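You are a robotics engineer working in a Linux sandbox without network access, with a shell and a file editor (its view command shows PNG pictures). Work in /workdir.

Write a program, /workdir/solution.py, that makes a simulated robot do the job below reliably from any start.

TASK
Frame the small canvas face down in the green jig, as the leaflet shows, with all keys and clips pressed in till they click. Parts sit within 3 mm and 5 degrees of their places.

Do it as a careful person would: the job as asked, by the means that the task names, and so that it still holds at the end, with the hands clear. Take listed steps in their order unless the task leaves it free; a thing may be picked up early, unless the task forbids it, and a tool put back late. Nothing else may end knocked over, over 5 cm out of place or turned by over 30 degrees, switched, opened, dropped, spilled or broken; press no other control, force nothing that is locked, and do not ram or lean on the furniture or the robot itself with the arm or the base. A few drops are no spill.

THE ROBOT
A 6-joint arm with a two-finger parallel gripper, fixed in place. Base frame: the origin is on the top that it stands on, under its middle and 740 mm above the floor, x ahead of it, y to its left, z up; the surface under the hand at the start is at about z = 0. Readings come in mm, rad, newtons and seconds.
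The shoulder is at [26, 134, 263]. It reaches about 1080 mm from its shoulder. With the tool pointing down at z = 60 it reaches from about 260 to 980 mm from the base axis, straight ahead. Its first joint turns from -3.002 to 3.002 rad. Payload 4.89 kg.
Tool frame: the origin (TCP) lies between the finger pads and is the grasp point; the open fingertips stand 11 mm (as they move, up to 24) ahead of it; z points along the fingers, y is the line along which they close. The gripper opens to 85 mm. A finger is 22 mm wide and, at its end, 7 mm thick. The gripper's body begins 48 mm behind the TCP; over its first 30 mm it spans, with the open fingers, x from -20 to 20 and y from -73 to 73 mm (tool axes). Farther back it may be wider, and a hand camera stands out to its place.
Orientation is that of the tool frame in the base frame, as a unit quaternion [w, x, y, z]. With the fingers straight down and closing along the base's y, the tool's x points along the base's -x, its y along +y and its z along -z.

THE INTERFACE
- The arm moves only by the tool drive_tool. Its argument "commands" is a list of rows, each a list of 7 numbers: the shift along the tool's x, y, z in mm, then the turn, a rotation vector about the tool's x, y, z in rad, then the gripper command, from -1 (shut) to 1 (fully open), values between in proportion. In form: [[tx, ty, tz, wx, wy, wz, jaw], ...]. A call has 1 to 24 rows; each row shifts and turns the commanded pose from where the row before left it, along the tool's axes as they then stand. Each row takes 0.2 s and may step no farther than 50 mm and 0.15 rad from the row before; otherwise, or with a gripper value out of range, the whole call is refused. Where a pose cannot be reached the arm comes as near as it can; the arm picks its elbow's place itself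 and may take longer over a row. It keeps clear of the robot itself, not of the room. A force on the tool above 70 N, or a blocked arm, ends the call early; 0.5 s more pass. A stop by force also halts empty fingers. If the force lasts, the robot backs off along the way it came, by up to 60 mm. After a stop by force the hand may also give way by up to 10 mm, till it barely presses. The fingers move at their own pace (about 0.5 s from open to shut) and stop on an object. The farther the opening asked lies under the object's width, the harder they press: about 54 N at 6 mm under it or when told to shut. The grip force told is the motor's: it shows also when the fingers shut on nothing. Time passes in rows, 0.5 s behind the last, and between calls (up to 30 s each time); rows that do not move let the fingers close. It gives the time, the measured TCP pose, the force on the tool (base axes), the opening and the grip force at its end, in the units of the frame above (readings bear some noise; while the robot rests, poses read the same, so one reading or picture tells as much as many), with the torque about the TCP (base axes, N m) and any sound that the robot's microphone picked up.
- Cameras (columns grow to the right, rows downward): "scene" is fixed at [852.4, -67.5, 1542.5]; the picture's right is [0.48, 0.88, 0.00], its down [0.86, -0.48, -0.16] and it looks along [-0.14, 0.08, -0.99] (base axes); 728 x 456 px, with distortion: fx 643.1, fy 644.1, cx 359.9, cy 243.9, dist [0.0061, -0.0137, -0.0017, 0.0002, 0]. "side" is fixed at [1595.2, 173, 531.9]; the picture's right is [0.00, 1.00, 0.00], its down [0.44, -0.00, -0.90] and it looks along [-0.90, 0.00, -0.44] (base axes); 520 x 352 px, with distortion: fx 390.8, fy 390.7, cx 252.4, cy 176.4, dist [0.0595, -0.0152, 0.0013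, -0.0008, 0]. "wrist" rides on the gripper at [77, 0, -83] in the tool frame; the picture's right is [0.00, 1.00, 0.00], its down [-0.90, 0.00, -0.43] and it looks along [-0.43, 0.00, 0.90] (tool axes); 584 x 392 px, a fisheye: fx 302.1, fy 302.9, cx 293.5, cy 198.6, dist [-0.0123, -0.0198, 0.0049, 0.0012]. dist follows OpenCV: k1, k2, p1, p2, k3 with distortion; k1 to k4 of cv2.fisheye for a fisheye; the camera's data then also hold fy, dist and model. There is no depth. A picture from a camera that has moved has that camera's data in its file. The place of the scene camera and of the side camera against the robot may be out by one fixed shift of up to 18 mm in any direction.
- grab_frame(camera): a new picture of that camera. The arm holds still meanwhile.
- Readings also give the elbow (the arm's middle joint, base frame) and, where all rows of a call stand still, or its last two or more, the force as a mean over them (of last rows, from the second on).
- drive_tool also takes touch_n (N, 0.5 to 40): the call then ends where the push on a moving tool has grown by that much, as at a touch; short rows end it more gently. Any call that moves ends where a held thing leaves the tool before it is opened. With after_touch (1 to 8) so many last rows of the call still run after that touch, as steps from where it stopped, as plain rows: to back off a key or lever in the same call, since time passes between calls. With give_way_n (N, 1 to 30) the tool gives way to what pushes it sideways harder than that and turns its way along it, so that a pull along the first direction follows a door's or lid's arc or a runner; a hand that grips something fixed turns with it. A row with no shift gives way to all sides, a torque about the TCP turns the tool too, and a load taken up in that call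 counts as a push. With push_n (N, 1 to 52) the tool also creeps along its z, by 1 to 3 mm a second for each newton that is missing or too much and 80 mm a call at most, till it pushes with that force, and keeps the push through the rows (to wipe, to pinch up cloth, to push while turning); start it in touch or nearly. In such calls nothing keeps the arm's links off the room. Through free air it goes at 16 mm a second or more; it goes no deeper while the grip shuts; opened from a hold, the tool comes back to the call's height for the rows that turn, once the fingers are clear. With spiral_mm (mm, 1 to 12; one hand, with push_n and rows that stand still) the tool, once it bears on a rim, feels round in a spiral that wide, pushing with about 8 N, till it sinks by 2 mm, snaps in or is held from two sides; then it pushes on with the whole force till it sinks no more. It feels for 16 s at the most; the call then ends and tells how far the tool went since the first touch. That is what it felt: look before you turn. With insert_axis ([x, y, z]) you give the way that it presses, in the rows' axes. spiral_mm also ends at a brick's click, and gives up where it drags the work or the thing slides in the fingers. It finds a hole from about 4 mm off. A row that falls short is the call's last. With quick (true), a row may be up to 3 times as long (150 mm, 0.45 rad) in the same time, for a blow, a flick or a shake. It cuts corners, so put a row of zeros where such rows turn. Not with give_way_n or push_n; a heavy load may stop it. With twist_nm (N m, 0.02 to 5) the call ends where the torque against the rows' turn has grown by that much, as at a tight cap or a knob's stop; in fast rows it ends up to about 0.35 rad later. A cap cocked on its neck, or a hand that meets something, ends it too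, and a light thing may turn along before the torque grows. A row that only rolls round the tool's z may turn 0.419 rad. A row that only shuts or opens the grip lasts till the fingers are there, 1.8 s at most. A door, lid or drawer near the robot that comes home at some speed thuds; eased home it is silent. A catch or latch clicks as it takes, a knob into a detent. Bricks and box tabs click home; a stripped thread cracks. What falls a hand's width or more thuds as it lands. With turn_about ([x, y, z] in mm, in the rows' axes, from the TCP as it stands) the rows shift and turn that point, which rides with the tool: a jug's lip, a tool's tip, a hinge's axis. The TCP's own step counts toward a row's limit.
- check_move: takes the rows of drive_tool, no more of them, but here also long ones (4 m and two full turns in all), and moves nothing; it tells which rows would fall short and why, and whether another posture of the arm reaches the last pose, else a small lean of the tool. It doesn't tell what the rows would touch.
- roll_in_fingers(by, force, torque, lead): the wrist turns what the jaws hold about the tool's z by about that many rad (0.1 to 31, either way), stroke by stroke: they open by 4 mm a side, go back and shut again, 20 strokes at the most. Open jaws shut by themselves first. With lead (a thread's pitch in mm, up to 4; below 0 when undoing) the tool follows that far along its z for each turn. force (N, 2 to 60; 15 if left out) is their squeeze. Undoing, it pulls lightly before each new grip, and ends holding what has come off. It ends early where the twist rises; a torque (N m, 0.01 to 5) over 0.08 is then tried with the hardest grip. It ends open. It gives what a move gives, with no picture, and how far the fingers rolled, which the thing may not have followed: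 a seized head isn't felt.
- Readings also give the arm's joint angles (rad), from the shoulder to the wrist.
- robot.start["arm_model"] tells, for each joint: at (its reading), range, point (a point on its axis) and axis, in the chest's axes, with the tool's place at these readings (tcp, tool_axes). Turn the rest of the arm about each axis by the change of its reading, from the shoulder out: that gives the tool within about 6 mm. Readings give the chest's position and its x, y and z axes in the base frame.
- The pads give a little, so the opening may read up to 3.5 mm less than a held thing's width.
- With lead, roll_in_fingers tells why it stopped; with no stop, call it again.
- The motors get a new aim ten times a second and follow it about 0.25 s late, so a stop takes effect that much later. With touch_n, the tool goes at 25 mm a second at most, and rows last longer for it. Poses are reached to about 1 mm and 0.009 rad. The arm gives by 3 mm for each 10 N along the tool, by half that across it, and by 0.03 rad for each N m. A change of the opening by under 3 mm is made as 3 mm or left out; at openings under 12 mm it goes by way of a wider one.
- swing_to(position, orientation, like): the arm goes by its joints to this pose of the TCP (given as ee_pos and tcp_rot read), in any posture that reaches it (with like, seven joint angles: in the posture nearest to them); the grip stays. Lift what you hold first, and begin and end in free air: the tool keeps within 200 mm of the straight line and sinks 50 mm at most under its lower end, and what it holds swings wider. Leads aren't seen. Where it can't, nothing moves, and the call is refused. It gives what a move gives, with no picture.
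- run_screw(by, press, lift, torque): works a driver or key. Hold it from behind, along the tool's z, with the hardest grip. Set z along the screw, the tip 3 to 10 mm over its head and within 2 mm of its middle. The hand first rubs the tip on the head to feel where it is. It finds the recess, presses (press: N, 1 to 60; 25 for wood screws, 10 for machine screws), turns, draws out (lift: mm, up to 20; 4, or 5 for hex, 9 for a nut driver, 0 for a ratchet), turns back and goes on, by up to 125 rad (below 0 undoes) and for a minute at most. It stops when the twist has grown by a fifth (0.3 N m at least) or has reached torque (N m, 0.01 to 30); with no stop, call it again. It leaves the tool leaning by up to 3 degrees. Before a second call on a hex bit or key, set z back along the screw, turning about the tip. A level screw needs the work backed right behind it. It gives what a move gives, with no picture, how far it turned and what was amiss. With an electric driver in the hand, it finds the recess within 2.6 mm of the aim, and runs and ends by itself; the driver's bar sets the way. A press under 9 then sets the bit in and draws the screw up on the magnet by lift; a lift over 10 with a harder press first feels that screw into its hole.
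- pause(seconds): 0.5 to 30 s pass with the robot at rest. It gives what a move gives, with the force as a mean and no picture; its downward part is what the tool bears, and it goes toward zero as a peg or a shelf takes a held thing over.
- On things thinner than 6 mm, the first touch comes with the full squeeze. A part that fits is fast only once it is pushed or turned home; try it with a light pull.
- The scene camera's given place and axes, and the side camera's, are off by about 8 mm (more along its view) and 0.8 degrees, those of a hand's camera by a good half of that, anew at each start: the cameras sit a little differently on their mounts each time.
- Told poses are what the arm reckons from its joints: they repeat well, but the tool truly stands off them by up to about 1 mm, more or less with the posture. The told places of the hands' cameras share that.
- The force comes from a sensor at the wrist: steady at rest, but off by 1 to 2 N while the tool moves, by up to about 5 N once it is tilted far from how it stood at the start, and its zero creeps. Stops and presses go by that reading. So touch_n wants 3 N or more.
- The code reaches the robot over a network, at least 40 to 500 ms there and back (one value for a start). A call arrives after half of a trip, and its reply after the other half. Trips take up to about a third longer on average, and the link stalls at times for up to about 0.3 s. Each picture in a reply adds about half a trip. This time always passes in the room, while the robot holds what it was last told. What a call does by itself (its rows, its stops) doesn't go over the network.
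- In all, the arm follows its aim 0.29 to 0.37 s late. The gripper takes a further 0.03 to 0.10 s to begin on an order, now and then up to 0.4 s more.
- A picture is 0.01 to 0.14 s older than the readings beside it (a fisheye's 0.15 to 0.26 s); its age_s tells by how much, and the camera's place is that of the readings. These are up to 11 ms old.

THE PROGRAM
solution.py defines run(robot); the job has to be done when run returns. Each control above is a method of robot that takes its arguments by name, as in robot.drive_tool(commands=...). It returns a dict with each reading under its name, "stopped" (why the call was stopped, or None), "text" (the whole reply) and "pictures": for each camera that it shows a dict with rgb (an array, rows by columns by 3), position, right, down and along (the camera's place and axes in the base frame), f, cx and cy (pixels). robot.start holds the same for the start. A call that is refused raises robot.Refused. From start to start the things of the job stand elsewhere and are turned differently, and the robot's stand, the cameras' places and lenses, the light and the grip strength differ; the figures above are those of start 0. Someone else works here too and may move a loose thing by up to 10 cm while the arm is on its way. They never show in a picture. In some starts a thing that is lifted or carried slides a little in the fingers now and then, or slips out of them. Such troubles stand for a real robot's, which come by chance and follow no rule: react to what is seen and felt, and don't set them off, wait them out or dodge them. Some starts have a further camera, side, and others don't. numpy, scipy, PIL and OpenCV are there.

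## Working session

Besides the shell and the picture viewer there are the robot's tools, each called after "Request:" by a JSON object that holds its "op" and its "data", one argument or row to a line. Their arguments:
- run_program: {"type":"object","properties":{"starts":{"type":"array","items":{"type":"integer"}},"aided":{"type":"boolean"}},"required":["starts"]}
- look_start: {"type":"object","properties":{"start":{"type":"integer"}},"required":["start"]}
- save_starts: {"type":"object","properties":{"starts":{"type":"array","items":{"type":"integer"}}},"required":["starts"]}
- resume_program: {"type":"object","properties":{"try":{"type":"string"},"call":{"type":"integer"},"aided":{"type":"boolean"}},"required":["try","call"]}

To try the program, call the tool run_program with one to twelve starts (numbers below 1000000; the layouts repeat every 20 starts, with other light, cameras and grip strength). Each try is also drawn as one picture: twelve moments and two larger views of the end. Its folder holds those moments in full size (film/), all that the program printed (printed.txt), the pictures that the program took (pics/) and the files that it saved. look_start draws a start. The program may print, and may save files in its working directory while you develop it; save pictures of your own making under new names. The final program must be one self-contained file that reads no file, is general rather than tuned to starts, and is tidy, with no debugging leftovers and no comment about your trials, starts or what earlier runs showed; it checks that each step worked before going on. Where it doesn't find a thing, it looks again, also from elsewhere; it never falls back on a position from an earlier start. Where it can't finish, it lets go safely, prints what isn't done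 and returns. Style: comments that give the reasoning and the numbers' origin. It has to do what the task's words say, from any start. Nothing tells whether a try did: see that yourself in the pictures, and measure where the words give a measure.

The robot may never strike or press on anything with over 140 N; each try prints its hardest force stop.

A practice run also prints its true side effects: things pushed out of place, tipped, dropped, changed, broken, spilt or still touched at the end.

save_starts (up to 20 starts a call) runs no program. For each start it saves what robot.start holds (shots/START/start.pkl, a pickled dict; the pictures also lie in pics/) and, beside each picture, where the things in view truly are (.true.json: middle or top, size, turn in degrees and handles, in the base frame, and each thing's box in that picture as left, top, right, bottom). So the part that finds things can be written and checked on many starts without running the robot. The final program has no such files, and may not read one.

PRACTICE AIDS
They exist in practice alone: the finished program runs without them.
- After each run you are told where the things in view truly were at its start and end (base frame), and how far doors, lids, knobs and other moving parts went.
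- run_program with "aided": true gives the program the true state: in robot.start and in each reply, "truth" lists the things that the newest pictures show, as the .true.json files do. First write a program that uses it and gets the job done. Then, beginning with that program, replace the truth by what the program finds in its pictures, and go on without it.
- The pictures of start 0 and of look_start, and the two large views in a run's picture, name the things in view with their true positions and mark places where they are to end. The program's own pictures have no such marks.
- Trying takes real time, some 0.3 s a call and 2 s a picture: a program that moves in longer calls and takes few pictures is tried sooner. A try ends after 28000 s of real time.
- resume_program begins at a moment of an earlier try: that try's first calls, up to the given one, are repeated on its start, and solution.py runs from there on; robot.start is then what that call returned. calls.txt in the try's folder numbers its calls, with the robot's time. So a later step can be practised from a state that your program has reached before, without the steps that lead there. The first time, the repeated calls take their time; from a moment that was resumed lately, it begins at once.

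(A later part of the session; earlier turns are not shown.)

```bash
cd /workdir; wc -l src/*; cat dev/build.sh; ls runs | tail -20
```

```text
   105 src/p1_geometry.py
   223 src/p2_arm.py
   177 src/p3_camera.py
   257 src/p4_parts.py
   251 src/p5_finding.py
   343 src/p6_bench.py
   108 src/p7_grasps.py
   417 src/p8_handling.py
   398 src/p9_job.py
  2279 total
#!/bin/bash
cd /workdir; if [ "$1" = final ]; then cat src/p*.py > solution.py; else cat src/p*.py dev/devlog.py $1 > solution.py; fi; python3 -m py_compile solution.py && echo built
028_start12
029_start12
030_start12
031_start12
032_start0
033_start21
033_start22
033_start23
033_start24
033_start25
033_start26
033_start27
033_start28
033_start29
033_start30
033_start32
033_start33
034_start27
035_start27
036_start27
```

```bash
cd /workdir; cat src/p1*; cat src/p2*
```

```text
import math
from collections import namedtuple
from functools import lru_cache

import cv2
import numpy as np
from scipy.ndimage import map_coordinates
from scipy.spatial.transform import Rotation

rad = math.radians
inv = np.linalg.inv
norm = np.linalg.norm
X, Y, Z = np.eye(3)
UP = Z


class Failed(Exception):
    """A step did not work; the part is looked for anew and the step is tried again."""


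# ----------------------------------------------------------------------------------------
# Poses: 4 x 4 matrices, in mm and rad
# ----------------------------------------------------------------------------------------

def shift(x=0.0, y=0.0, z=0.0):
    pose = np.eye(4)
    pose[:3, 3] = x, y, z
    return pose


def turn(x=0.0, y=0.0, z=0.0):
    pose = np.eye(4)
    pose[:3, :3] = cv2.Rodrigues(np.array([x, y, z], float))[0]
    return pose


def level(point, yaw):
    return shift(*point) @ turn(z=yaw)


def moved(pose, point):
    """The same attitude at another point."""
    return shift(*(point - pose[:3, 3])) @ pose


def raised(pose, height):
    return shift(z=height) @ pose


def apply(pose, points):
    return np.asarray(points, float) @ pose[:3, :3].T + pose[:3, 3]


def yaw_of(pose):
    return math.atan2(pose[1, 0], pose[0, 0])


def turn_between(a, b):
    """Rotation vector, in base axes, that takes attitude a to attitude b."""
    return Rotation.from_matrix(b[:3, :3] @ a[:3, :3].T).as_rotvec()


def righted(pose, up):
    """The nearest attitude in which this direction of the pose's own axes points up."""
    attitude = np.eye(4)
    attitude[:3, :3] = Rotation.align_vectors([UP], [pose[:3, :3] @ up])[0].as_matrix() @ pose[:3, :3]
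    return attitude


def distance(a, b):
    return norm(a[:3, 3] - b[:3, 3])


def lattice(*axes):
    return np.stack(np.meshgrid(*axes, indexing="ij"), -1).reshape(-1, len(axes)).astype(float)


def line(a, b, step=45.0, angle=0.13):
    """Poses after a, up to b; the defaults keep under the drive's 50 mm and 0.15 rad a row."""
    twist = turn_between(a, b)
    count = max(1, math.ceil(distance(a, b) / step), math.ceil(norm(twist) / angle))
    return np.array([moved(turn(*t * twist) @ a, a[:3, 3] + t * (b[:3, 3] - a[:3, 3]))
                     for t in np.arange(1, count + 1) / count])


class Box:
    """Something the hand must keep clear of."""

    def __init__(self, pose, low, high, margin=0.0):
        self.pose = pose @ shift(*np.add(low, high) / 2)
        self.half = np.subtract(high, low) / 2
        self.margin = margin
        self.extent = np.abs(self.pose[:3, :3]) @ self.half + margin  # along the base axes

    def gap(self, points):
        """Signed distance of points from the box."""
        d = np.abs((points - self.pose[:3, 3]) @ self.pose[:3, :3]) - self.half
        outside = np.maximum(d, 0)
        return np.sqrt(np.einsum("...i,...i", outside, outside)) + np.minimum(d.max(-1), 0) - self.margin

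    def points(self, spacing):
        axes = [np.linspace(-h, h, 1 + math.ceil(2 * h / spacing)) for h in self.half]
        return apply(self.pose, lattice(*axes))


# ----------------------------------------------------------------------------------------
# The arm: where its links go for a tool pose, and driving it
# ----------------------------------------------------------------------------------------

# Link lengths and joint ranges as robot.start["arm_model"] tells them; the ranges are
# taken in by about 0.1 rad, the elbow's by more, as a stretched arm follows badly, and the
# first joint's ends where the shoulder would meet the robot's mast.
SHOULDER = np.array([60.0, 0.0, 263.0])
UPPER_ARM, FOREARM, SIDE_OFFSET, WRIST_LINK, TOOL_LENGTH = 425.0, 392.0, 134.0, 100.0, 242.0
JOINT_LOW = np.array([-1.85, -1.55, 0.22, -1.05, 0.25, -2.85])
JOINT_HIGH = np.array([2.85, 1.85, 2.73, 4.65, 2.89, 2.85])
SHOULDER_OFFSET, SHOULDER_RADIUS, LINK_MARGIN = 138.0, 80.0, 3.0
WRIST_BALLS = 13  # the last so many of the links' balls
BASE_PLATE = Box(np.eye(4), (-152, -152, 80), (152, 152, 102))  # it overhangs the bench
HAND_CAMERA = np.array([77.0, 0.0, -83.0])
FINGERS_DOWN = turn(y=math.pi)
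GIVE = 0.3  # mm a newton, along the tool


def finger_reach(opening):
    """How far the fingertips stand ahead of the TCP; the linkage swings them on an arc."""
    return float(np.interp(opening, [20, 30, 40, 55, 70, 85], [24, 23.3, 22.4, 20.1, 16.3, 11]))


def hand_pose(point, yaw, lean=0.0):
    """Fingers down with the camera looking along yaw; lean tips the fingers that way."""
    return level(point, yaw) @ FINGERS_DOWN @ turn(y=-lean)


def posture(poses):
    """Joint angles (NaN out of reach), and balls [centre, radius] that fill the links."""
    x, y, z, tcp = (poses[:, :3, k] for k in range(4))
    wrist = tcp - TOOL_LENGTH * z
    to = wrist - SHOULDER
    with np.errstate(invalid="ignore"):
        swing = np.arctan2(to[:, 1], to[:, 0]) - np.arcsin(SIDE_OFFSET / norm(to[:, :2], axis=1))
        ahead = np.stack([np.cos(swing), np.sin(swing), 0 * swing], 1)
        left = np.cross(UP, ahead)
        link = np.cross(z, left)
        link /= norm(link, axis=1, keepdims=True)
        knuckle = wrist - WRIST_LINK * link
        r, h = np.sum((knuckle - SHOULDER) * ahead, 1), knuckle[:, 2] - SHOULDER[2]
        bend = np.arccos((r * r + h * h - UPPER_ARM ** 2 - FOREARM ** 2) / (2 * UPPER_ARM * FOREARM))
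        lift = np.arctan2(r, h) - np.arctan2(FOREARM * np.sin(bend), UPPER_ARM + FOREARM * np.cos(bend))
        joints = np.stack([swing, lift, bend, lift + bend + np.arctan2(link[:, 2], np.sum(link * ahead, 1)),
                           np.arccos(np.sum(z * left, 1)),
                           np.arctan2(np.sum(y * link, 1), -np.sum(x * link, 1))], 1)
    upper = UPPER_ARM * (ahead * np.sin(lift)[:, None] + UP * np.cos(lift)[:, None])
    root, elbow = SHOULDER + SHOULDER_OFFSET * left, SHOULDER + upper
    # Housings and tubes as measured on the arm: ends, radius, number of balls.
    tubes = [(root - 80 * left, root - 40 * left, 62, 2), (root, root + upper, SHOULDER_RADIUS, 15),
             (elbow, elbow + 100 * left, 65, 3), (elbow, knuckle - 127 * left, 60, 10),
             (knuckle - 140 * left, knuckle, 50, 5), (knuckle, wrist + 10 * link, 50, 4),
             (wrist - 20 * z, tcp - 150 * z, 44, 4)]
    centres = np.concatenate([a[:, None] + np.linspace(0, 1, n)[:, None] * (b - a)[:, None]
                              for a, b, _, n in tubes], 1)
    return joints, centres, np.concatenate([[radius] * n for _, _, radius, n in tubes])


def tool_poses(joints):
    """The reverse of posture."""
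    swing, lift, bend, pitch, side, roll = joints.T[..., None]
    ahead = np.cos(swing) * X + np.sin(swing) * Y
    left = np.cross(UP, ahead)
    link = ahead * np.cos(pitch - lift - bend) + UP * np.sin(pitch - lift - bend)
    z = np.cos(side) * left + np.sin(side) * np.cross(left, link)
    x = -np.cos(roll) * link - np.sin(roll) * np.cross(z, link)
    tcp = SHOULDER + SIDE_OFFSET * left + WRIST_LINK * link + TOOL_LENGTH * z
    for length, angle in ((UPPER_ARM, lift), (FOREARM, lift + bend)):
        tcp = tcp + length * (ahead * np.sin(angle) + UP * np.cos(angle))
    poses = np.tile(np.eye(4), (len(joints), 1, 1))
    poses[:, :3] = np.stack([x, np.cross(z, x), z, tcp], -1)
    return poses


def glide(a, b, hanging, step, angle):
    """Rows from a to b by the joints, which sends the wrist round the way that its range
    allows. The lowest of the `hanging` points (tool frame) goes from height to height evenly."""
    ends = posture(np.array([a, b]))[0]
    heights = [apply(pose, hanging)[:, 2].min() for pose in (a, b)]

    def poses(t):
        way = tool_poses(ends[0] + t[:, None] * (ends[1] - ends[0]))
        way[:, 2, 3] = np.interp(t, [0, 1], heights) - (way[:, 2, :3] @ hanging.T).min(1)
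        return way

    t = np.linspace(0, 1, 41)
    steps = inv(poses(t[:-1])) @ poses(t[1:])
    turns = Rotation.from_matrix(steps[:, :3, :3]).magnitude()
    rows = np.r_[0, np.cumsum(np.maximum(norm(steps[:, :3, 3], axis=1) / step, turns / angle) + 1e-6)]
    return poses(np.interp(np.linspace(0, rows[-1], math.ceil(rows[-1]) + 1)[1:], rows, t))


def in_range(joints):
    """Swung to the left, the elbow may not go back: the robot's mast stands there."""
    at_mast = (joints[:, 0] > 0.42) & (joints[:, 1] < np.interp(joints[:, 0], [0.9, 1.5], [-0.22, -0.08]))
    return np.all((joints > JOINT_LOW) & (joints < JOINT_HIGH), 1) & ~at_mast


def clear_of_itself(links, centres, radii):
    """check_move wants wrist and hand, given as balls, 95 mm off the upper arm's axis and
    30 mm off the base plate."""
    root, along = links[:, 2, None], (links[:, 16] - links[:, 2])[:, None] / UPPER_ARM
    to = centres - root
    off = norm(to - along * np.sum(to * along, -1, keepdims=True).clip(0, UPPER_ARM), axis=-1)
    return np.all((off - radii > 95) & (BASE_PLATE.gap(centres) - radii > 30), 1)


def finger_points(opening):
    """Points on both fingers: 22 mm wide, 7 thick at the end and 13 from 5 mm behind it."""
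    tip = finger_reach(opening)
    section = [(0, 0), (7, 0), (13, 6), (0, 10), (13, 16), (0, 24), (14, 28), (0, 37), (18, 40)]
    return np.array([(x, side * (opening / 2 + out), tip - back) for side in (-1, 1)
                     for x in (-11, -4, 4, 11) for out, back in section])


def hand_balls(opening):
    """Fingers, collar, linkage, body and camera as balls [centre, radius] in the tool frame."""
    knuckle = 38 + 0.2 * opening
    balls = [(0, side * y, z, r) for side in (-1, 1) for y, z, r in
             ((opening / 2 + 12, finger_reach(opening) - 50, 15), (knuckle, -55, 20), (knuckle - 5, -80, 20))]
    balls += [(0, 0, -65, 24), (0, 0, -100, 38), (0, 0, -130, 40), (-36, 0, -130, 18),
              (45, 0, -110, 25), (82, 0, -98, 30)]
    points = np.vstack([finger_points(opening), circle(0, 0, 54, -82, 16), circle(0, 0, 54, -115, 16)])
    return np.vstack([np.c_[points, np.zeros(len(points))], balls])


class Arm:
    """Drives the tool through absolute poses. Rows are steps from the last commanded pose,
    so that pose is kept track of in `aim`."""

    def __init__(self, robot):
        self.robot = robot
        self.clicks = 0
        self.read(robot.start)
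        self.aim = self.pose
        self.opening = min(self.width, 85.0)

    def read(self, reply):
        w, x, y, z = reply["tcp_rot"]
        self.pose = shift(*reply["ee_pos"])
        self.pose[:3, :3] = Rotation.from_quat([x, y, z, w]).as_matrix()
        self.force = np.array(reply.get("mean force", reply["wrist_force"]), float)
        self.moment = np.array(reply["moment"], float)
        self.width = reply["gripper_width"]
        self.clicks += any(word in str(reply.get("heard")) for word in ("snap", "click"))
        self.stopped = reply["stopped"] or ""

    def rows(self, poses):
        steps = inv(np.concatenate([self.aim[None], poses[:-1]])) @ poses
        turns = Rotation.from_matrix(steps[:, :3, :3]).as_rotvec()
        return np.c_[steps[:, :3, 3], turns, np.full(len(poses), self.opening / 42.5 - 1)].tolist()

    def drive(self, poses, **guard):
        try:
            self.read(self.robot.drive_tool(commands=self.rows(np.asarray(poses)), **guard))
        except self.robot.Refused as refusal:
            raise Failed(f"a move was refused: {refusal}") from None

    def follow(self, poses, **guard):
        """Drives through the poses. True if a touch that was asked for ended the move."""
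        for chunk in np.array_split(np.asarray(poses), math.ceil(len(poses) / 24)):
            self.drive(chunk, **guard)
            self.aim = chunk[-1]
            if "as much as was asked" in self.stopped:
                # A touch leaves the attitude as it was commanded on the way.
                nearest = chunk[norm(chunk[:, :3, 3] - self.pose[:3, 3], axis=1).argmin()]
                self.aim = moved(nearest, self.pose[:3, 3])
                return True
            # Beyond the arm's give, a miss means that a row fell short.
            short = (distance(self.aim, self.pose) > 8 + GIVE * norm(self.force)
                     or norm(turn_between(self.aim, self.pose)) > 0.06)
            if self.stopped or short:
                self.aim = self.pose
                raise Failed(self.stopped.split(".")[0] or "the arm fell short")
        return False

    def move(self, pose, step=45.0, angle=0.13, **guard):
        return self.follow(line(self.aim, pose, step, angle), **guard)

    def nudge(self, offset, step=45.0, **guard):
        return self.move(shift(*offset) @ self.aim, step, **guard)

    def rest(self, rows=2):
        self.follow([self.aim] * rows)

    def rezero(self):
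        """In free air the readings show where the commanded pose is, to the joints' play."""
        if distance(self.aim, self.pose) > 1.2:
            self.aim = moved(self.aim, self.pose[:3, 3])
        if norm(turn_between(self.aim, self.pose)) > 0.01:
            self.aim = moved(self.pose, self.aim[:3, 3])

    def settle(self, pose, tolerance=0.3, step=10.0):
        """Closes the loop on the readings: a single move only gets within about 1 mm."""
        for gain in (1.0, 0.8, 0.8, 0.8, 0.8):
            miss, twist = pose[:3, 3] - self.pose[:3, 3], turn_between(self.pose, pose)
            if norm(miss) < tolerance and norm(twist) < 0.005:
                return
            self.move(moved(turn(*gain * twist) @ self.aim, self.aim[:3, 3] + gain * miss), step, 0.06)

    def grip(self, opening):
        if opening != self.opening:
            self.opening = float(opening)
            self.follow([self.aim])

    def push(self, force, spiral=None):
        """Presses straight down with a force; with a spiral it feels round for a hole first."""
        feel = {"spiral_mm": spiral} if spiral else {}
        self.drive([self.aim] * 3, push_n=force, insert_axis=(-self.aim[2, :3]).tolist(), **feel)
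        # After a plain push the command lies deeper than the tool by the arm's give.
        deeper = moved(self.aim, self.pose[:3, 3] - GIVE * self.force[2] * UP)
        self.aim = self.pose if self.stopped or spiral else deeper

    def can_follow(self, poses):
        """Asks the robot whether its own body is in the way."""
        few = np.asarray(poses)[np.unique(np.linspace(0, len(poses) - 1, 24).round().astype(int))]
        try:
            return "short" not in self.robot.check_move(commands=self.rows(few))["text"]
        except self.robot.Refused:
            return False
```

```bash
cd /workdir; cat src/p3*; cat src/p4*
```

```text
# ----------------------------------------------------------------------------------------
# Pictures
# ----------------------------------------------------------------------------------------

def wiggle(x):
    """A small change of pose: three shifts, then three turns."""
    return shift(*x[:3]) @ turn(*x[3:6])


class View:
    """One picture with its camera. `mount` corrects the told place of the camera."""

    def __init__(self, picture, mount=np.eye(4), gain=1.0):
        self.rgb = picture["rgb"].astype(np.float32) * np.float32(gain)
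        self.told = np.eye(4)
        self.told[:3] = np.column_stack([picture[k] for k in ("right", "down", "along", "position")])
        self.pose = self.told @ mount
        self.focal = np.array([picture["f"], picture.get("fy", picture["f"])])
        self.middle = np.array([picture["cx"], picture["cy"]])
        self.bend = picture.get("dist", np.zeros(5))
        self.fisheye = picture.get("model") == "fisheye"
        rows, columns = np.indices(self.rgb.shape[:2])
        # The fisheye's picture fades to black a little over 1 rad from its axis.
        self.usable = (np.hypot(columns - self.middle[0], rows - self.middle[1])
                       < 1.02 * self.focal[0]).astype(np.uint8)
        self.usable[:3] = self.usable[-3:] = self.usable[:, :3] = self.usable[:, -3:] = 0
        self.field = self.usable  # what the hand leaves in view
        self.channels = {}

    def project(self, points, pose=None):
        pose = self.pose if pose is None else pose
        p = (points - pose[:3, 3]) @ pose[:3, :3]
        off, k = np.hypot(p[..., 0], p[..., 1]) + 1e-9, self.bend
        angle = np.minimum(np.arctan2(off, p[..., 2]), 1.4)
        if self.fisheye:
            a = angle * angle
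            radius = angle * (1 + a * (k[0] + a * (k[1] + a * (k[2] + a * k[3]))))
        else:
            radius = np.tan(angle)  # the fixed camera only gives first guesses
        return self.middle + self.focal * p[..., :2] * (radius / off)[..., None]

    def scale(self, point):
        """Pixels to the mm at a point."""
        return self.focal[0] / norm(point - self.pose[:3, 3])

    def hide(self, points, margin=3):
        hull = cv2.convexHull(self.project(points).round().astype(np.int32))
        cv2.fillConvexPoly(self.usable, hull, 0)
        cv2.polylines(self.usable, [hull], True, 0, 2 * margin + 1)

    def hide_sheet(self, box):
        """Piece by piece, as the lens bends a long edge."""
        count = np.ceil(box.half / 35).astype(int)
        for piece in lattice(*map(range, count)):
            corners = (2 * (piece + lattice([0, 1], [0, 1], [0, 1])) / count - 1) * box.half
            self.hide(apply(box.pose, corners), 1)

    def hide_hand(self, tool, opening):
        fingers = finger_points(opening)
        for side in (-1, 1):
            self.hide(apply(tool, fingers[side * fingers[:, 1] > 0]))
            linkage = lattice([-18, 18], side * np.array([opening / 2 + 3, opening / 2 + 32]),
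                              [finger_reach(opening) - 37, -60])
            self.hide(apply(tool, linkage))
        self.hide(apply(tool, lattice([-20, 20], [-60, 60], [-48, -60])))
        self.field = self.usable.copy()

    def shows(self, pixels):
        column, row = np.moveaxis(pixels.round().astype(int), -1, 0)
        return self.usable[row.clip(0, len(self.usable) - 1), column.clip(0, self.usable.shape[1] - 1)] > 0

    def channel(self, mix):
        """The picture in a colour mix: weights for red, green and blue, or a function of the view."""
        if not callable(mix):
            return self.rgb @ np.float32(mix)
        if mix not in self.channels:
            self.channels[mix] = mix(self)
        return self.channels[mix]

    def from_above(self, image, points):
        """The image as it lies on a grid of points, and where that is in view."""
        pixels = self.project(points).astype(np.float32)
        return cv2.remap(image, pixels[..., 0], pixels[..., 1], cv2.INTER_LINEAR), self.shows(pixels)


def ground_grid(pose, size, cell):
    """Points of a grid round a pose; columns run along its x, rows along its y."""
    x, y = (np.arange(-round(s / 2 / cell), round(s / 2 / cell) + 1) * cell for s in size)
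    return apply(pose, np.dstack([*np.meshgrid(x, y), np.zeros((len(y), len(x)))]))


class Outline:
    """Edges of a thing's flat faces, as points with their outward directions. The face is
    the brighter side of each edge in the colour mix. `holes` are dark within. With
    `pale_sides` an edge does not show where the side below it is in view."""

    def __init__(self, mix, faces, holes=(), spacing=8.0, pale_sides=False):
        self.mix, self.faces, self.holes, self.pale_sides = mix, faces, holes, pale_sides
        points, outward = [], []
        for corners, sign in [(f, 1) for f in faces] + [(h, -1) for h in holes]:
            corners = np.asarray(corners, float)
            following = np.roll(corners, -1, 0)
            normal = np.cross(corners, following).sum(0)
            for a, b in zip(corners, following):
                count = max(1, round(norm(b - a) / min(spacing, max(2.5, norm(b - a) / 4))))
                out = np.cross(b - a, normal) * sign
                points += [a + (b - a) * t for t in np.linspace(0, 1, count + 2)[1:-1]]
                outward += [out / norm(out)] * count
        self.points, self.outward = np.array(points), np.array(outward)


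def find_edges(view, image, points, outward, along, reach):
    """For points on a model's edges: the picture's edges within `reach` mm of them.
    Returns the places, the edges' normals, and which points were seen and found."""
    pixels = view.project(points)
    tangent = view.project(points + 0.5 * along) - pixels
    normal = tangent[:, ::-1] * [1, -1] / norm(tangent, axis=1, keepdims=True)
    stride = np.sum(normal * (view.project(points + outward) - pixels), 1)
    normal *= np.sign(stride)[:, None]
    span = np.clip(np.abs(stride) * reach, 1.5, 30.0)
    steps = np.arange(-math.ceil(span.max()) - 2, math.ceil(span.max()) + 2.1, 0.5)
    probes = pixels[:, None] + normal[:, None] * steps[:, None]
    profile = map_coordinates(image, [probes[..., 1], probes[..., 0]], order=1, mode="nearest")
    drop = profile[:, :-4] - profile[:, 4:]  # over 2 pixels
    steps = steps[2:-2]
    peak = (drop >= np.roll(drop, 1, 1)) & (drop > np.roll(drop, -1, 1)) & (np.abs(steps) <= span[:, None])
    best = np.argmax(peak * drop * (1 - 0.4 * (steps / span[:, None]) ** 2).clip(0), 1).clip(1, len(steps) - 2)
    index = np.arange(len(points))
    before, top, after = (drop[index, best + k] for k in (-1, 0, 1))
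    offset = steps[best] + 0.25 * (before - after) / np.minimum(before - 2 * top + after, -1e-6)
    seen = view.shows(pixels)
    places = pixels + normal * offset.clip(-31, 31)[:, None]
    # An edge must drop by a sixth of the bright side, which grain and wood figure do not.
    found = seen & peak[index, best] & (top > 0.16 * profile[index, best] + 3) & view.shows(places)
    return places, normal, seen, found


def fit_outline(outline, pose, views, leeway, reaches=(6, 3, 1.5, 1.5), mount_leeway=None):
    """Moves a pose till the outline lies on the edges in the views. `leeway` is how far each
    of its six freedoms is expected to be off; `mount_leeway` frees the camera's mount too.
    Returns the pose, the share of the visible edge points that agree, and the mount's change."""
    spread = np.r_[leeway, np.zeros(6) if mount_leeway is None else mount_leeway]
    free = np.flatnonzero(spread)
    images = [cv2.GaussianBlur(view.channel(outline.mix), (0, 0), 0.7) for view in views]
    x, share = np.zeros(12), 0.0
    for reach in reaches:
        now, mount = pose @ wiggle(x), wiggle(x[6:])
        points, outward = apply(now, outline.points), outline.outward @ now[:3, :3].T
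        edges = []
        for view, image in zip(views, images):
            kept, view.pose = view.pose, view.pose @ mount
            places, normal, seen, found = find_edges(view, image, points, outward, np.cross(now[:3, 2], outward), reach)
            if outline.pale_sides:
                seen &= np.sum((view.pose[:3, 3] - points) * outward, 1) < 0
            edges.append((places, normal, seen, found & seen))
            view.pose = kept

        def misses(x):
            points, mount = apply(pose @ wiggle(x), outline.points), wiggle(x[6:])
            return np.concatenate([np.sum((view.project(points[found], view.pose @ mount) - places[found])
                                          * normal[found], 1)
                                   for view, (places, normal, _, found) in zip(views, edges)])

        miss = misses(x)
        if len(miss) < 8:
            return pose, 0.0, np.eye(4)
        slopes = np.column_stack([(misses(x + 0.01 * spread[k] * np.eye(12)[k]) - miss) / 0.01 for k in free])
        step = np.zeros(len(free))
        for width in np.geomspace(max(0.5, reach), 0.4, 8):  # outliers lose weight bit by bit
            weight = 4 / (1 + ((miss + slopes @ step) / width) ** 2) / (1 + width ** 2)
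            step = -np.linalg.solve(slopes.T * weight @ slopes + np.eye(len(free)),
                                    slopes.T * weight @ miss + x[free] / spread[free])
        x[free] += step * spread[free]
        share = np.sum(np.abs(misses(x)) < 1.2) / sum(seen.sum() for _, _, seen, _ in edges)
    return pose @ wiggle(x), share, wiggle(x[6:])


# ----------------------------------------------------------------------------------------
# The things: sizes in mm, measured with the hand camera and the jaws
# ----------------------------------------------------------------------------------------

# Colour mixes (red, green, blue) in which a material stands out from its surroundings.
WOOD = (1.0, -0.7, 1.0)    # brass and the green plate come out as dark as the bench
WHITE = (0.0, 0.0, 1.0)    # wood and brass have little blue
BENCH_GREY = 60.0          # pictures are scaled so that the bench is this bright


def brass(view):
    """Polished brass shows anything from olive to white, so on the dark bench brightness counts.
    Near wood or cloth only its hue does: that mix is zero for both of them, but grainier."""
    red, green, blue = np.moveaxis(cv2.GaussianBlur(view.rgb, (0, 0), 0.8), -1, 0)
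    bright, yellow = view.channel((0.3, 0.7, -0.7)), view.channel((0.3, 0.7, -0.85))
    hue = 3 * (green - blue - 0.83 * (red - green))
    pale = np.uint8((red > 1.3 * BENCH_GREY) & (hue < 0.45 * yellow))
    zoom = view.pose[2, 3] / view.focal[0] / BAR_CELL
    pale = cv2.dilate(backdrop(cv2.resize(pale, None, fx=zoom, fy=zoom)), np.ones((25, 25)))
    on_pale = np.minimum(yellow, hue).clip(0.15 * BENCH_GREY) + 0.15 * BENCH_GREY  # level with the bench
    return np.where(cv2.resize(pale, red.shape[::-1]), on_pale, bright)


# The jig is screwed to the bench; in its axes (x along it, y to the back) the top spans this.
BENCH_MIDDLE, BENCH_HALF = np.array([0.0, 125.0]), np.array([600.0, 350.0])
PLATE_TOP, BLOCK_TOP = 12.0, 22.2
MOULDING_WIDTH, MOULDING_HEIGHT, LIP_WIDTH, LIP_HEIGHT = 34.0, 24.0, 7.0, 6.0
FRAME_LENGTH, FRAME_WIDTH = 310.0, 250.0
FRAME_TOP = PLATE_TOP + MOULDING_HEIGHT
HOLE_OFFSET = 2.0  # the clip's hole lies so far inward of a moulding's middle line
KEY_HEIGHT, CANVAS_HEIGHT, CLOTH_TOP, CROSSBAR_WIDTH, STRETCHER_WIDTH = 16.0, 18.0, 3.0, 22.0, 28.0
KNOB_WIDTH, KNOB_TOP, TAB_THICKNESS, PIN_LENGTH = 14.0, 12.0, 1.6, 10.0
# The leaflet's origin is the middle of its front edge; BOARD has y up its face.
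BOARD = shift(z=2.0) @ turn(x=rad(60))
BOARD_WIDTH, BOARD_LENGTH, FOOT_DEPTH = 420.0, 303.0, 193.0


def at_height(corners, z):
    return np.c_[corners, np.full(len(corners), z)]


def rectangle(x0, x1, y0, y1, z):
    return at_height([(x0, y0), (x1, y0), (x1, y1), (x0, y1)], z)


def circle(x, y, radius, z, sides=10):
    angles = np.arange(sides) * math.tau / sides
    return at_height(np.c_[x + radius * np.cos(angles), y + radius * np.sin(angles)], z)


def moulding_outline(length):
    """Origin under the middle of the body, y toward the lip. Each mitre has half a dovetail
    slot, 10.4 deep, that widens from 7.6 to 15."""
    middle = np.array([length / 2 - 17, 0.0])
    along, into = np.array([-1, 1]) / math.sqrt(2), np.array([-1, -1]) / math.sqrt(2)
    end = np.array([(length / 2, -17), middle - 3.8 * along, middle - 7.5 * along + 10.4 * into,
                    middle + 7.5 * along + 10.4 * into, middle + 3.8 * along, (length / 2 - 34, 17)])
    return Outline(WOOD, [at_height(np.vstack([end, end[::-1] * [-1, 1]]), MOULDING_HEIGHT)],
                   [circle(0, HOLE_OFFSET, 3.4, MOULDING_HEIGHT)], spacing=20)


BLOCK = np.array([(155.8, 125.8), (105.8, 125.8), (105.8, 143.4), (173.4, 143.4), (173.4, 75.8), (155.8, 75.8)])
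JIG = Outline(WOOD, [at_height(BLOCK * corner, BLOCK_TOP) for corner in lattice([-1, 1], [-1, 1])])
SCREWS = at_height(lattice([-164.6, 164.6], [-134.6, 134.6]), BLOCK_TOP)  # brass, in the blocks' corners
NOTCH = np.array([(180, 75.8), (155.8, 75.8), (155.8, 125.8), (105.8, 125.8), (105.8, 150)])
GREEN_FACE = at_height(np.vstack([NOTCH, NOTCH[::-1] * [-1, 1], -NOTCH, NOTCH[::-1] * [1, -1]]), 0)
MOULDINGS = {length: moulding_outline(length) for length in (FRAME_LENGTH, FRAME_WIDTH)}
HOLDER = Outline(WOOD, [rectangle(-105, 105, -25, 25, 16)], [circle(x, 0, 3.7, 16) for x in (-75, -25, 25, 75)])
CANVAS = Outline(WHITE, [rectangle(-120, 120, -90, 90, CANVAS_HEIGHT)], pale_sides=True)
LEAFLET = Outline(WHITE, [rectangle(-BOARD_WIDTH / 2, BOARD_WIDTH / 2, 0, BOARD_LENGTH, 0)], spacing=15)
SLOT = Outline(WOOD, [], [at_height([(10.4, -7.5), (10.4, 7.5), (0, 3.8), (-10.4, 7.5), (-10.4, -7.5), (0, -3.8)], 0)])
HOLE = Outline(WOOD, [], [circle(0, 0, 3.3, 0, 16)])
KEY_FACE = Outline(WHITE, [at_height([(10, -7.2), (10, 7.2), (0, 3.6), (-10, 7.2), (-10, -7.2), (0, -3.6)], 8)])
FRAME = Outline(WOOD, [rectangle(-155, 155, -125, 125, FRAME_TOP)],
                [rectangle(-121, 121, -91, 91, FRAME_TOP)], spacing=12)


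class Solid:
    """A small part made of convex prisms, to be drawn and compared with pictures. Each
    prism comes with an anchor; drawing the far anchors first hides what should be hidden."""

    def __init__(self, mix, prisms, attitudes):
        self.mix, self.attitudes = mix, attitudes
        self.anchors = np.array([anchor for _, _, _, anchor in prisms], float)
        self.corners, self.faces, normals = np.zeros((0, 3)), [], []
        for k, (base, z0, z1, _) in enumerate(prisms):
            base, n, first = np.asarray(base, float)[:, :2], len(base), len(self.corners)
            self.corners = np.vstack([self.corners, at_height(base, z0), at_height(base, z1)])
            faces = [np.arange(n), n + np.arange(n)]
            faces += [np.array([i, (i + 1) % n, n + (i + 1) % n, n + i]) for i in range(n)]
            self.faces += [(k, first + face) for face in faces]
            sides = np.cross(at_height(np.roll(base, -1, 0) - base, 0), UP)
            normals += [-UP, UP, *(sides / norm(sides, axis=1, keepdims=True))]
        self.normals = np.array(normals)
        self.on_face = self.corners[[face[0] for _, face in self.faces]]
        self.middle = (self.corners.min(0) + self.corners.max(0)) / 2

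    def resting(self, attitude, point):
        """The pose with its middle over a point and its lowest corner at that point's height."""
        corners = apply(attitude, self.corners - self.middle)
        return shift(*point) @ shift(z=-corners[:, 2].min()) @ attitude @ shift(*-self.middle)

    def draw(self, view, pose, origin, size):
        """Two layers for a square of the picture: cover, and light from above."""
        eye = apply(inv(pose), view.pose[:3, 3])
        pixels = (((view.project(apply(pose, self.corners)) - origin) * 3 + 1) * 16).round().astype(np.int32)
        light = (self.normals @ pose[2, :3]).clip(0) * 255
        facing = np.sum((eye - self.on_face) * self.normals, 1) > 0
        layers = np.zeros((3 * size, 3 * size, 2), np.uint8)
        for prism in np.argsort(-norm(self.anchors - eye, axis=1)):
            for (k, face), shown, shade in zip(self.faces, facing, light):
                if k == prism and shown:
                    cv2.fillConvexPoly(layers, pixels[face], (255, shade), shift=4)
        small = cv2.resize(layers, (size, size), interpolation=cv2.INTER_AREA)
        return cv2.GaussianBlur(small.astype(np.float32) / 255, (0, 0), 1.1)


# The key's origin is its middle, x its long axis. It stands, lies on a side or is on end.
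KEY = Solid(WHITE, [([(0, -3.6), (10, -7.2), (10, 7.2), (0, 3.6)], -8, 8, (5, 0, 0)),
                    ([(0, 3.6), (-10, 7.2), (-10, -7.2), (0, -3.6)], -8, 8, (-5, 0, 0))],
            [np.eye(4), turn(x=math.pi / 2), turn(y=math.pi / 2)])
# The clip's origin is on its pin, under the tab; x runs along the tab, z toward the knob.
# It lies on either side, leans on something or stands on its knob; it rests on its pin and
# either end of the tab, hangs on an edge, or rests on its knob with the tab straight up.
CLIP = Solid(brass, [(circle(0, 0, 2.8, 0, 12), -PIN_LENGTH, 0, (0, 0, -0.8)),
                     (rectangle(-7, 27, -7, 7, 0), 0, TAB_THICKNESS, (0, 0, 0.8)),
                     (circle(0, 0, KNOB_WIDTH / 2, 0, 16), TAB_THICKNESS, KNOB_TOP, (0, 0, 2.4))],
             [turn(x=rad(a)) for a in (90, -90, 125, -125, 55, -55, 180)] + [turn(y=rad(a)) for a in (22, 0, -66, -90)])


# Attitudes that tip any way, about 30 degrees apart, for a part that leans on something.
TIPPED = [turn(x=rad(x)) @ turn(y=rad(y)) for y in (-60, -30, 0, 30, 60) for x in range(0, 360, 30 if abs(y) < 60 else 60)]
BARS = [cv2.line(np.zeros((31, 31), np.uint8), (round(15 - 15 * math.cos(a)), round(15 - 15 * math.sin(a))),
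                 (round(15 + 15 * math.cos(a)), round(15 + 15 * math.sin(a))), 1) for a in np.radians(range(0, 180, 10))]
BAR_CELL = 1.5  # mm a pixel, which makes the bars longer than any small part


def backdrop(image):
    """What is long or wide in an image: bench, plate, mouldings and their edges."""
    return np.max([cv2.morphologyEx(image, cv2.MORPH_OPEN, bar) for bar in BARS], 0)


class Patch:
    """The square of a picture round a small part, in that part's colour mix, less the backdrop.
    What is darker than the backdrop says nothing: shadows, or white for a brass part."""

    def __init__(self, view, solid, point, radius):
        self.view, self.solid = view, solid
        self.size = 2 * math.ceil(radius * view.scale(point)) + 1
        self.origin = view.project(point).round() - self.size // 2
        margin = math.ceil(30 * view.scale(point))
        steps = np.arange(-margin, self.size + margin)
        pixels = self.origin + np.dstack(np.meshgrid(steps, steps))
        image = cv2.remap(cv2.GaussianBlur(view.channel(solid.mix), (0, 0), 0.7), pixels.astype(np.float32), None, cv2.INTER_NEAREST)
        usable = view.shows(pixels)
        image[~usable] = np.percentile(image[usable], 30) if usable.any() else 0.0
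        cells = round(len(steps) / view.scale(point) / BAR_CELL)
        behind = backdrop(cv2.resize(image, (cells, cells), interpolation=cv2.INTER_AREA))
        inner = np.s_[margin:-margin, margin:-margin]
        self.image, self.usable = np.maximum(image - cv2.resize(behind, image.shape), 0)[inner], usable[inner]

    def draw(self, pose):
        return self.solid.draw(self.view, pose, self.origin, self.size)

    def near(self, pose, margin=4.0):
        """The pixels on and just round the part, so that its neighbours do not count."""
        cover = (self.draw(pose)[..., 0] < 0.3).astype(np.uint8)
        return self.usable & (cv2.distanceTransform(cover, cv2.DIST_L2, 3) < margin * self.view.scale(pose[:3, 3]))

    def colour(self, pose):
        """Mean colour of the brighter third of what the part covers."""
        row, column = np.nonzero((self.draw(pose)[..., 0] > 0.6) & self.usable)
        colours = self.view.rgb[row + int(self.origin[1]), column + int(self.origin[0])]
        return colours[np.argsort(-colours[:, 1])[:1 + len(colours) // 3]].mean(0) if len(colours) else np.ones(3)

    def misses(self, pose, pixels):
        """What the drawing leaves unexplained; the squares sum to 1 where it explains nothing."""
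        wanted = self.image[pixels] - self.image[pixels].mean()
        layers = self.draw(pose)[pixels]
        layers = layers - layers.mean(0)
        weights = np.linalg.solve(layers.T @ layers + 1e-3 * np.eye(2), layers.T @ wanted)
        if weights.sum() < 0:
            weights *= 0
        return (wanted - layers @ weights) / (norm(wanted) + 1e-6)


def fit_solid(solid, pose, views, leeway, rounds=6):
    """Moves a pose, about the part's middle and along the base axes, till the drawing matches
    the views. Returns it with the share of the contrast that it explains."""
    centre = apply(pose, solid.middle)
    pivot = shift(*centre)
    patches = [Patch(view, solid, centre, 28) for view in views]
    spread, free = np.array(leeway, float), np.flatnonzero(leeway)
    probe = np.array([0.35, 0.35, 0.35, 0.03, 0.03, 0.03])  # about a pixel's worth each

    def placed(x):
        return pivot @ wiggle(x) @ inv(pivot) @ pose

    x, match = np.zeros(6), 0.0
    for _ in range(rounds):
        areas = [(patch, patch.near(placed(x))) for patch in patches]
        areas = [(patch, pixels) for patch, pixels in areas if pixels.sum() > 40]
        if not areas:
            return pose, 0.0

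        def misses(x):
            return np.concatenate([patch.misses(placed(x), pixels) for patch, pixels in areas])

        miss = misses(x)
        match = 1 - miss @ miss / len(areas)
        slopes = np.column_stack([(misses(x + d) - misses(x - d)) / 2 for d in np.diag(probe)[free]])
        prior = 0.03 * probe[free] / spread[free]
        step = -np.linalg.solve(slopes.T @ slopes + np.diag(prior ** 2),
                                slopes.T @ miss + prior ** 2 * x[free] / probe[free])
        x[free] += (1.3 * step).clip(-5, 5) * probe[free]
        if np.abs(step).max() < 0.15:
            break
    return placed(x), match


def search_solid(solid, point, view, attitudes, reach=12.0, keep=4):
    """Tries each attitude at each turn near a point of the ground: [(match, pose)], best first."""
    centre = point + 8 * UP
    wide = Patch(view, solid, centre, 22 + reach)
    margin = round(reach * view.scale(centre))
    along_ground = inv((view.project(centre + np.eye(3)[:2]) - view.project(centre)).T)
    found = []
    for attitude in attitudes:
        tries = []
        for yaw in np.arange(0, math.tau, rad(15)):
            pose = solid.resting(turn(z=yaw) @ attitude, point)
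            layers = solid.draw(view, pose, wide.origin + margin, wide.size - 2 * margin)
            # Bright on the lit faces, dark in a band round them, nothing asked farther out.
            look = layers[..., 1] + 0.15 * layers[..., 0]
            look -= cv2.GaussianBlur(look, (0, 0), 3 * view.scale(centre))
            _, score, _, spot = cv2.minMaxLoc(cv2.matchTemplate(wide.image, look / norm(look), cv2.TM_CCORR))
            tries.append((score, shift(*along_ground @ (np.array(spot) - margin)) @ pose))
        found += sorted(tries, key=lambda t: -t[0])[:2]
    found.sort(key=lambda t: -t[0])
    fits = [fit_solid(solid, pose, [view], (3, 3, 0, 0, 0, 0.3), 4)[::-1] for _, pose in found[:keep]]
    return sorted(fits, key=lambda t: -t[0])


def fit_freely(solid, pose, views):
    """For a small part that may lean or hang on something: each attitude that suits the first
    view is slid along the line of sight till it suits the second, then set free altogether."""
    centre, fits = apply(pose, solid.middle), []
    ground = np.r_[centre[:2], apply(pose, solid.corners)[:, 2].min()]
    for _, guess in search_solid(solid, ground, views[0], solid.attitudes + TIPPED, keep=12):
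        sight = apply(guess, solid.middle) - views[0].pose[:3, 3]
        patch = Patch(views[1], solid, apply(guess, solid.middle), 44)
        slid = [shift(*sight * height / sight[2]) @ guess for height in np.arange(-20, 21, 1.5)]
        guess = max(slid, key=lambda pose: np.sum(patch.image * patch.draw(pose).sum(-1)))
        fits.append(fit_solid(solid, guess, views, (3, 3, 3, 0.25, 0.25, 0.25), 10))
    return max(fits, key=lambda fit: fit[1])
```

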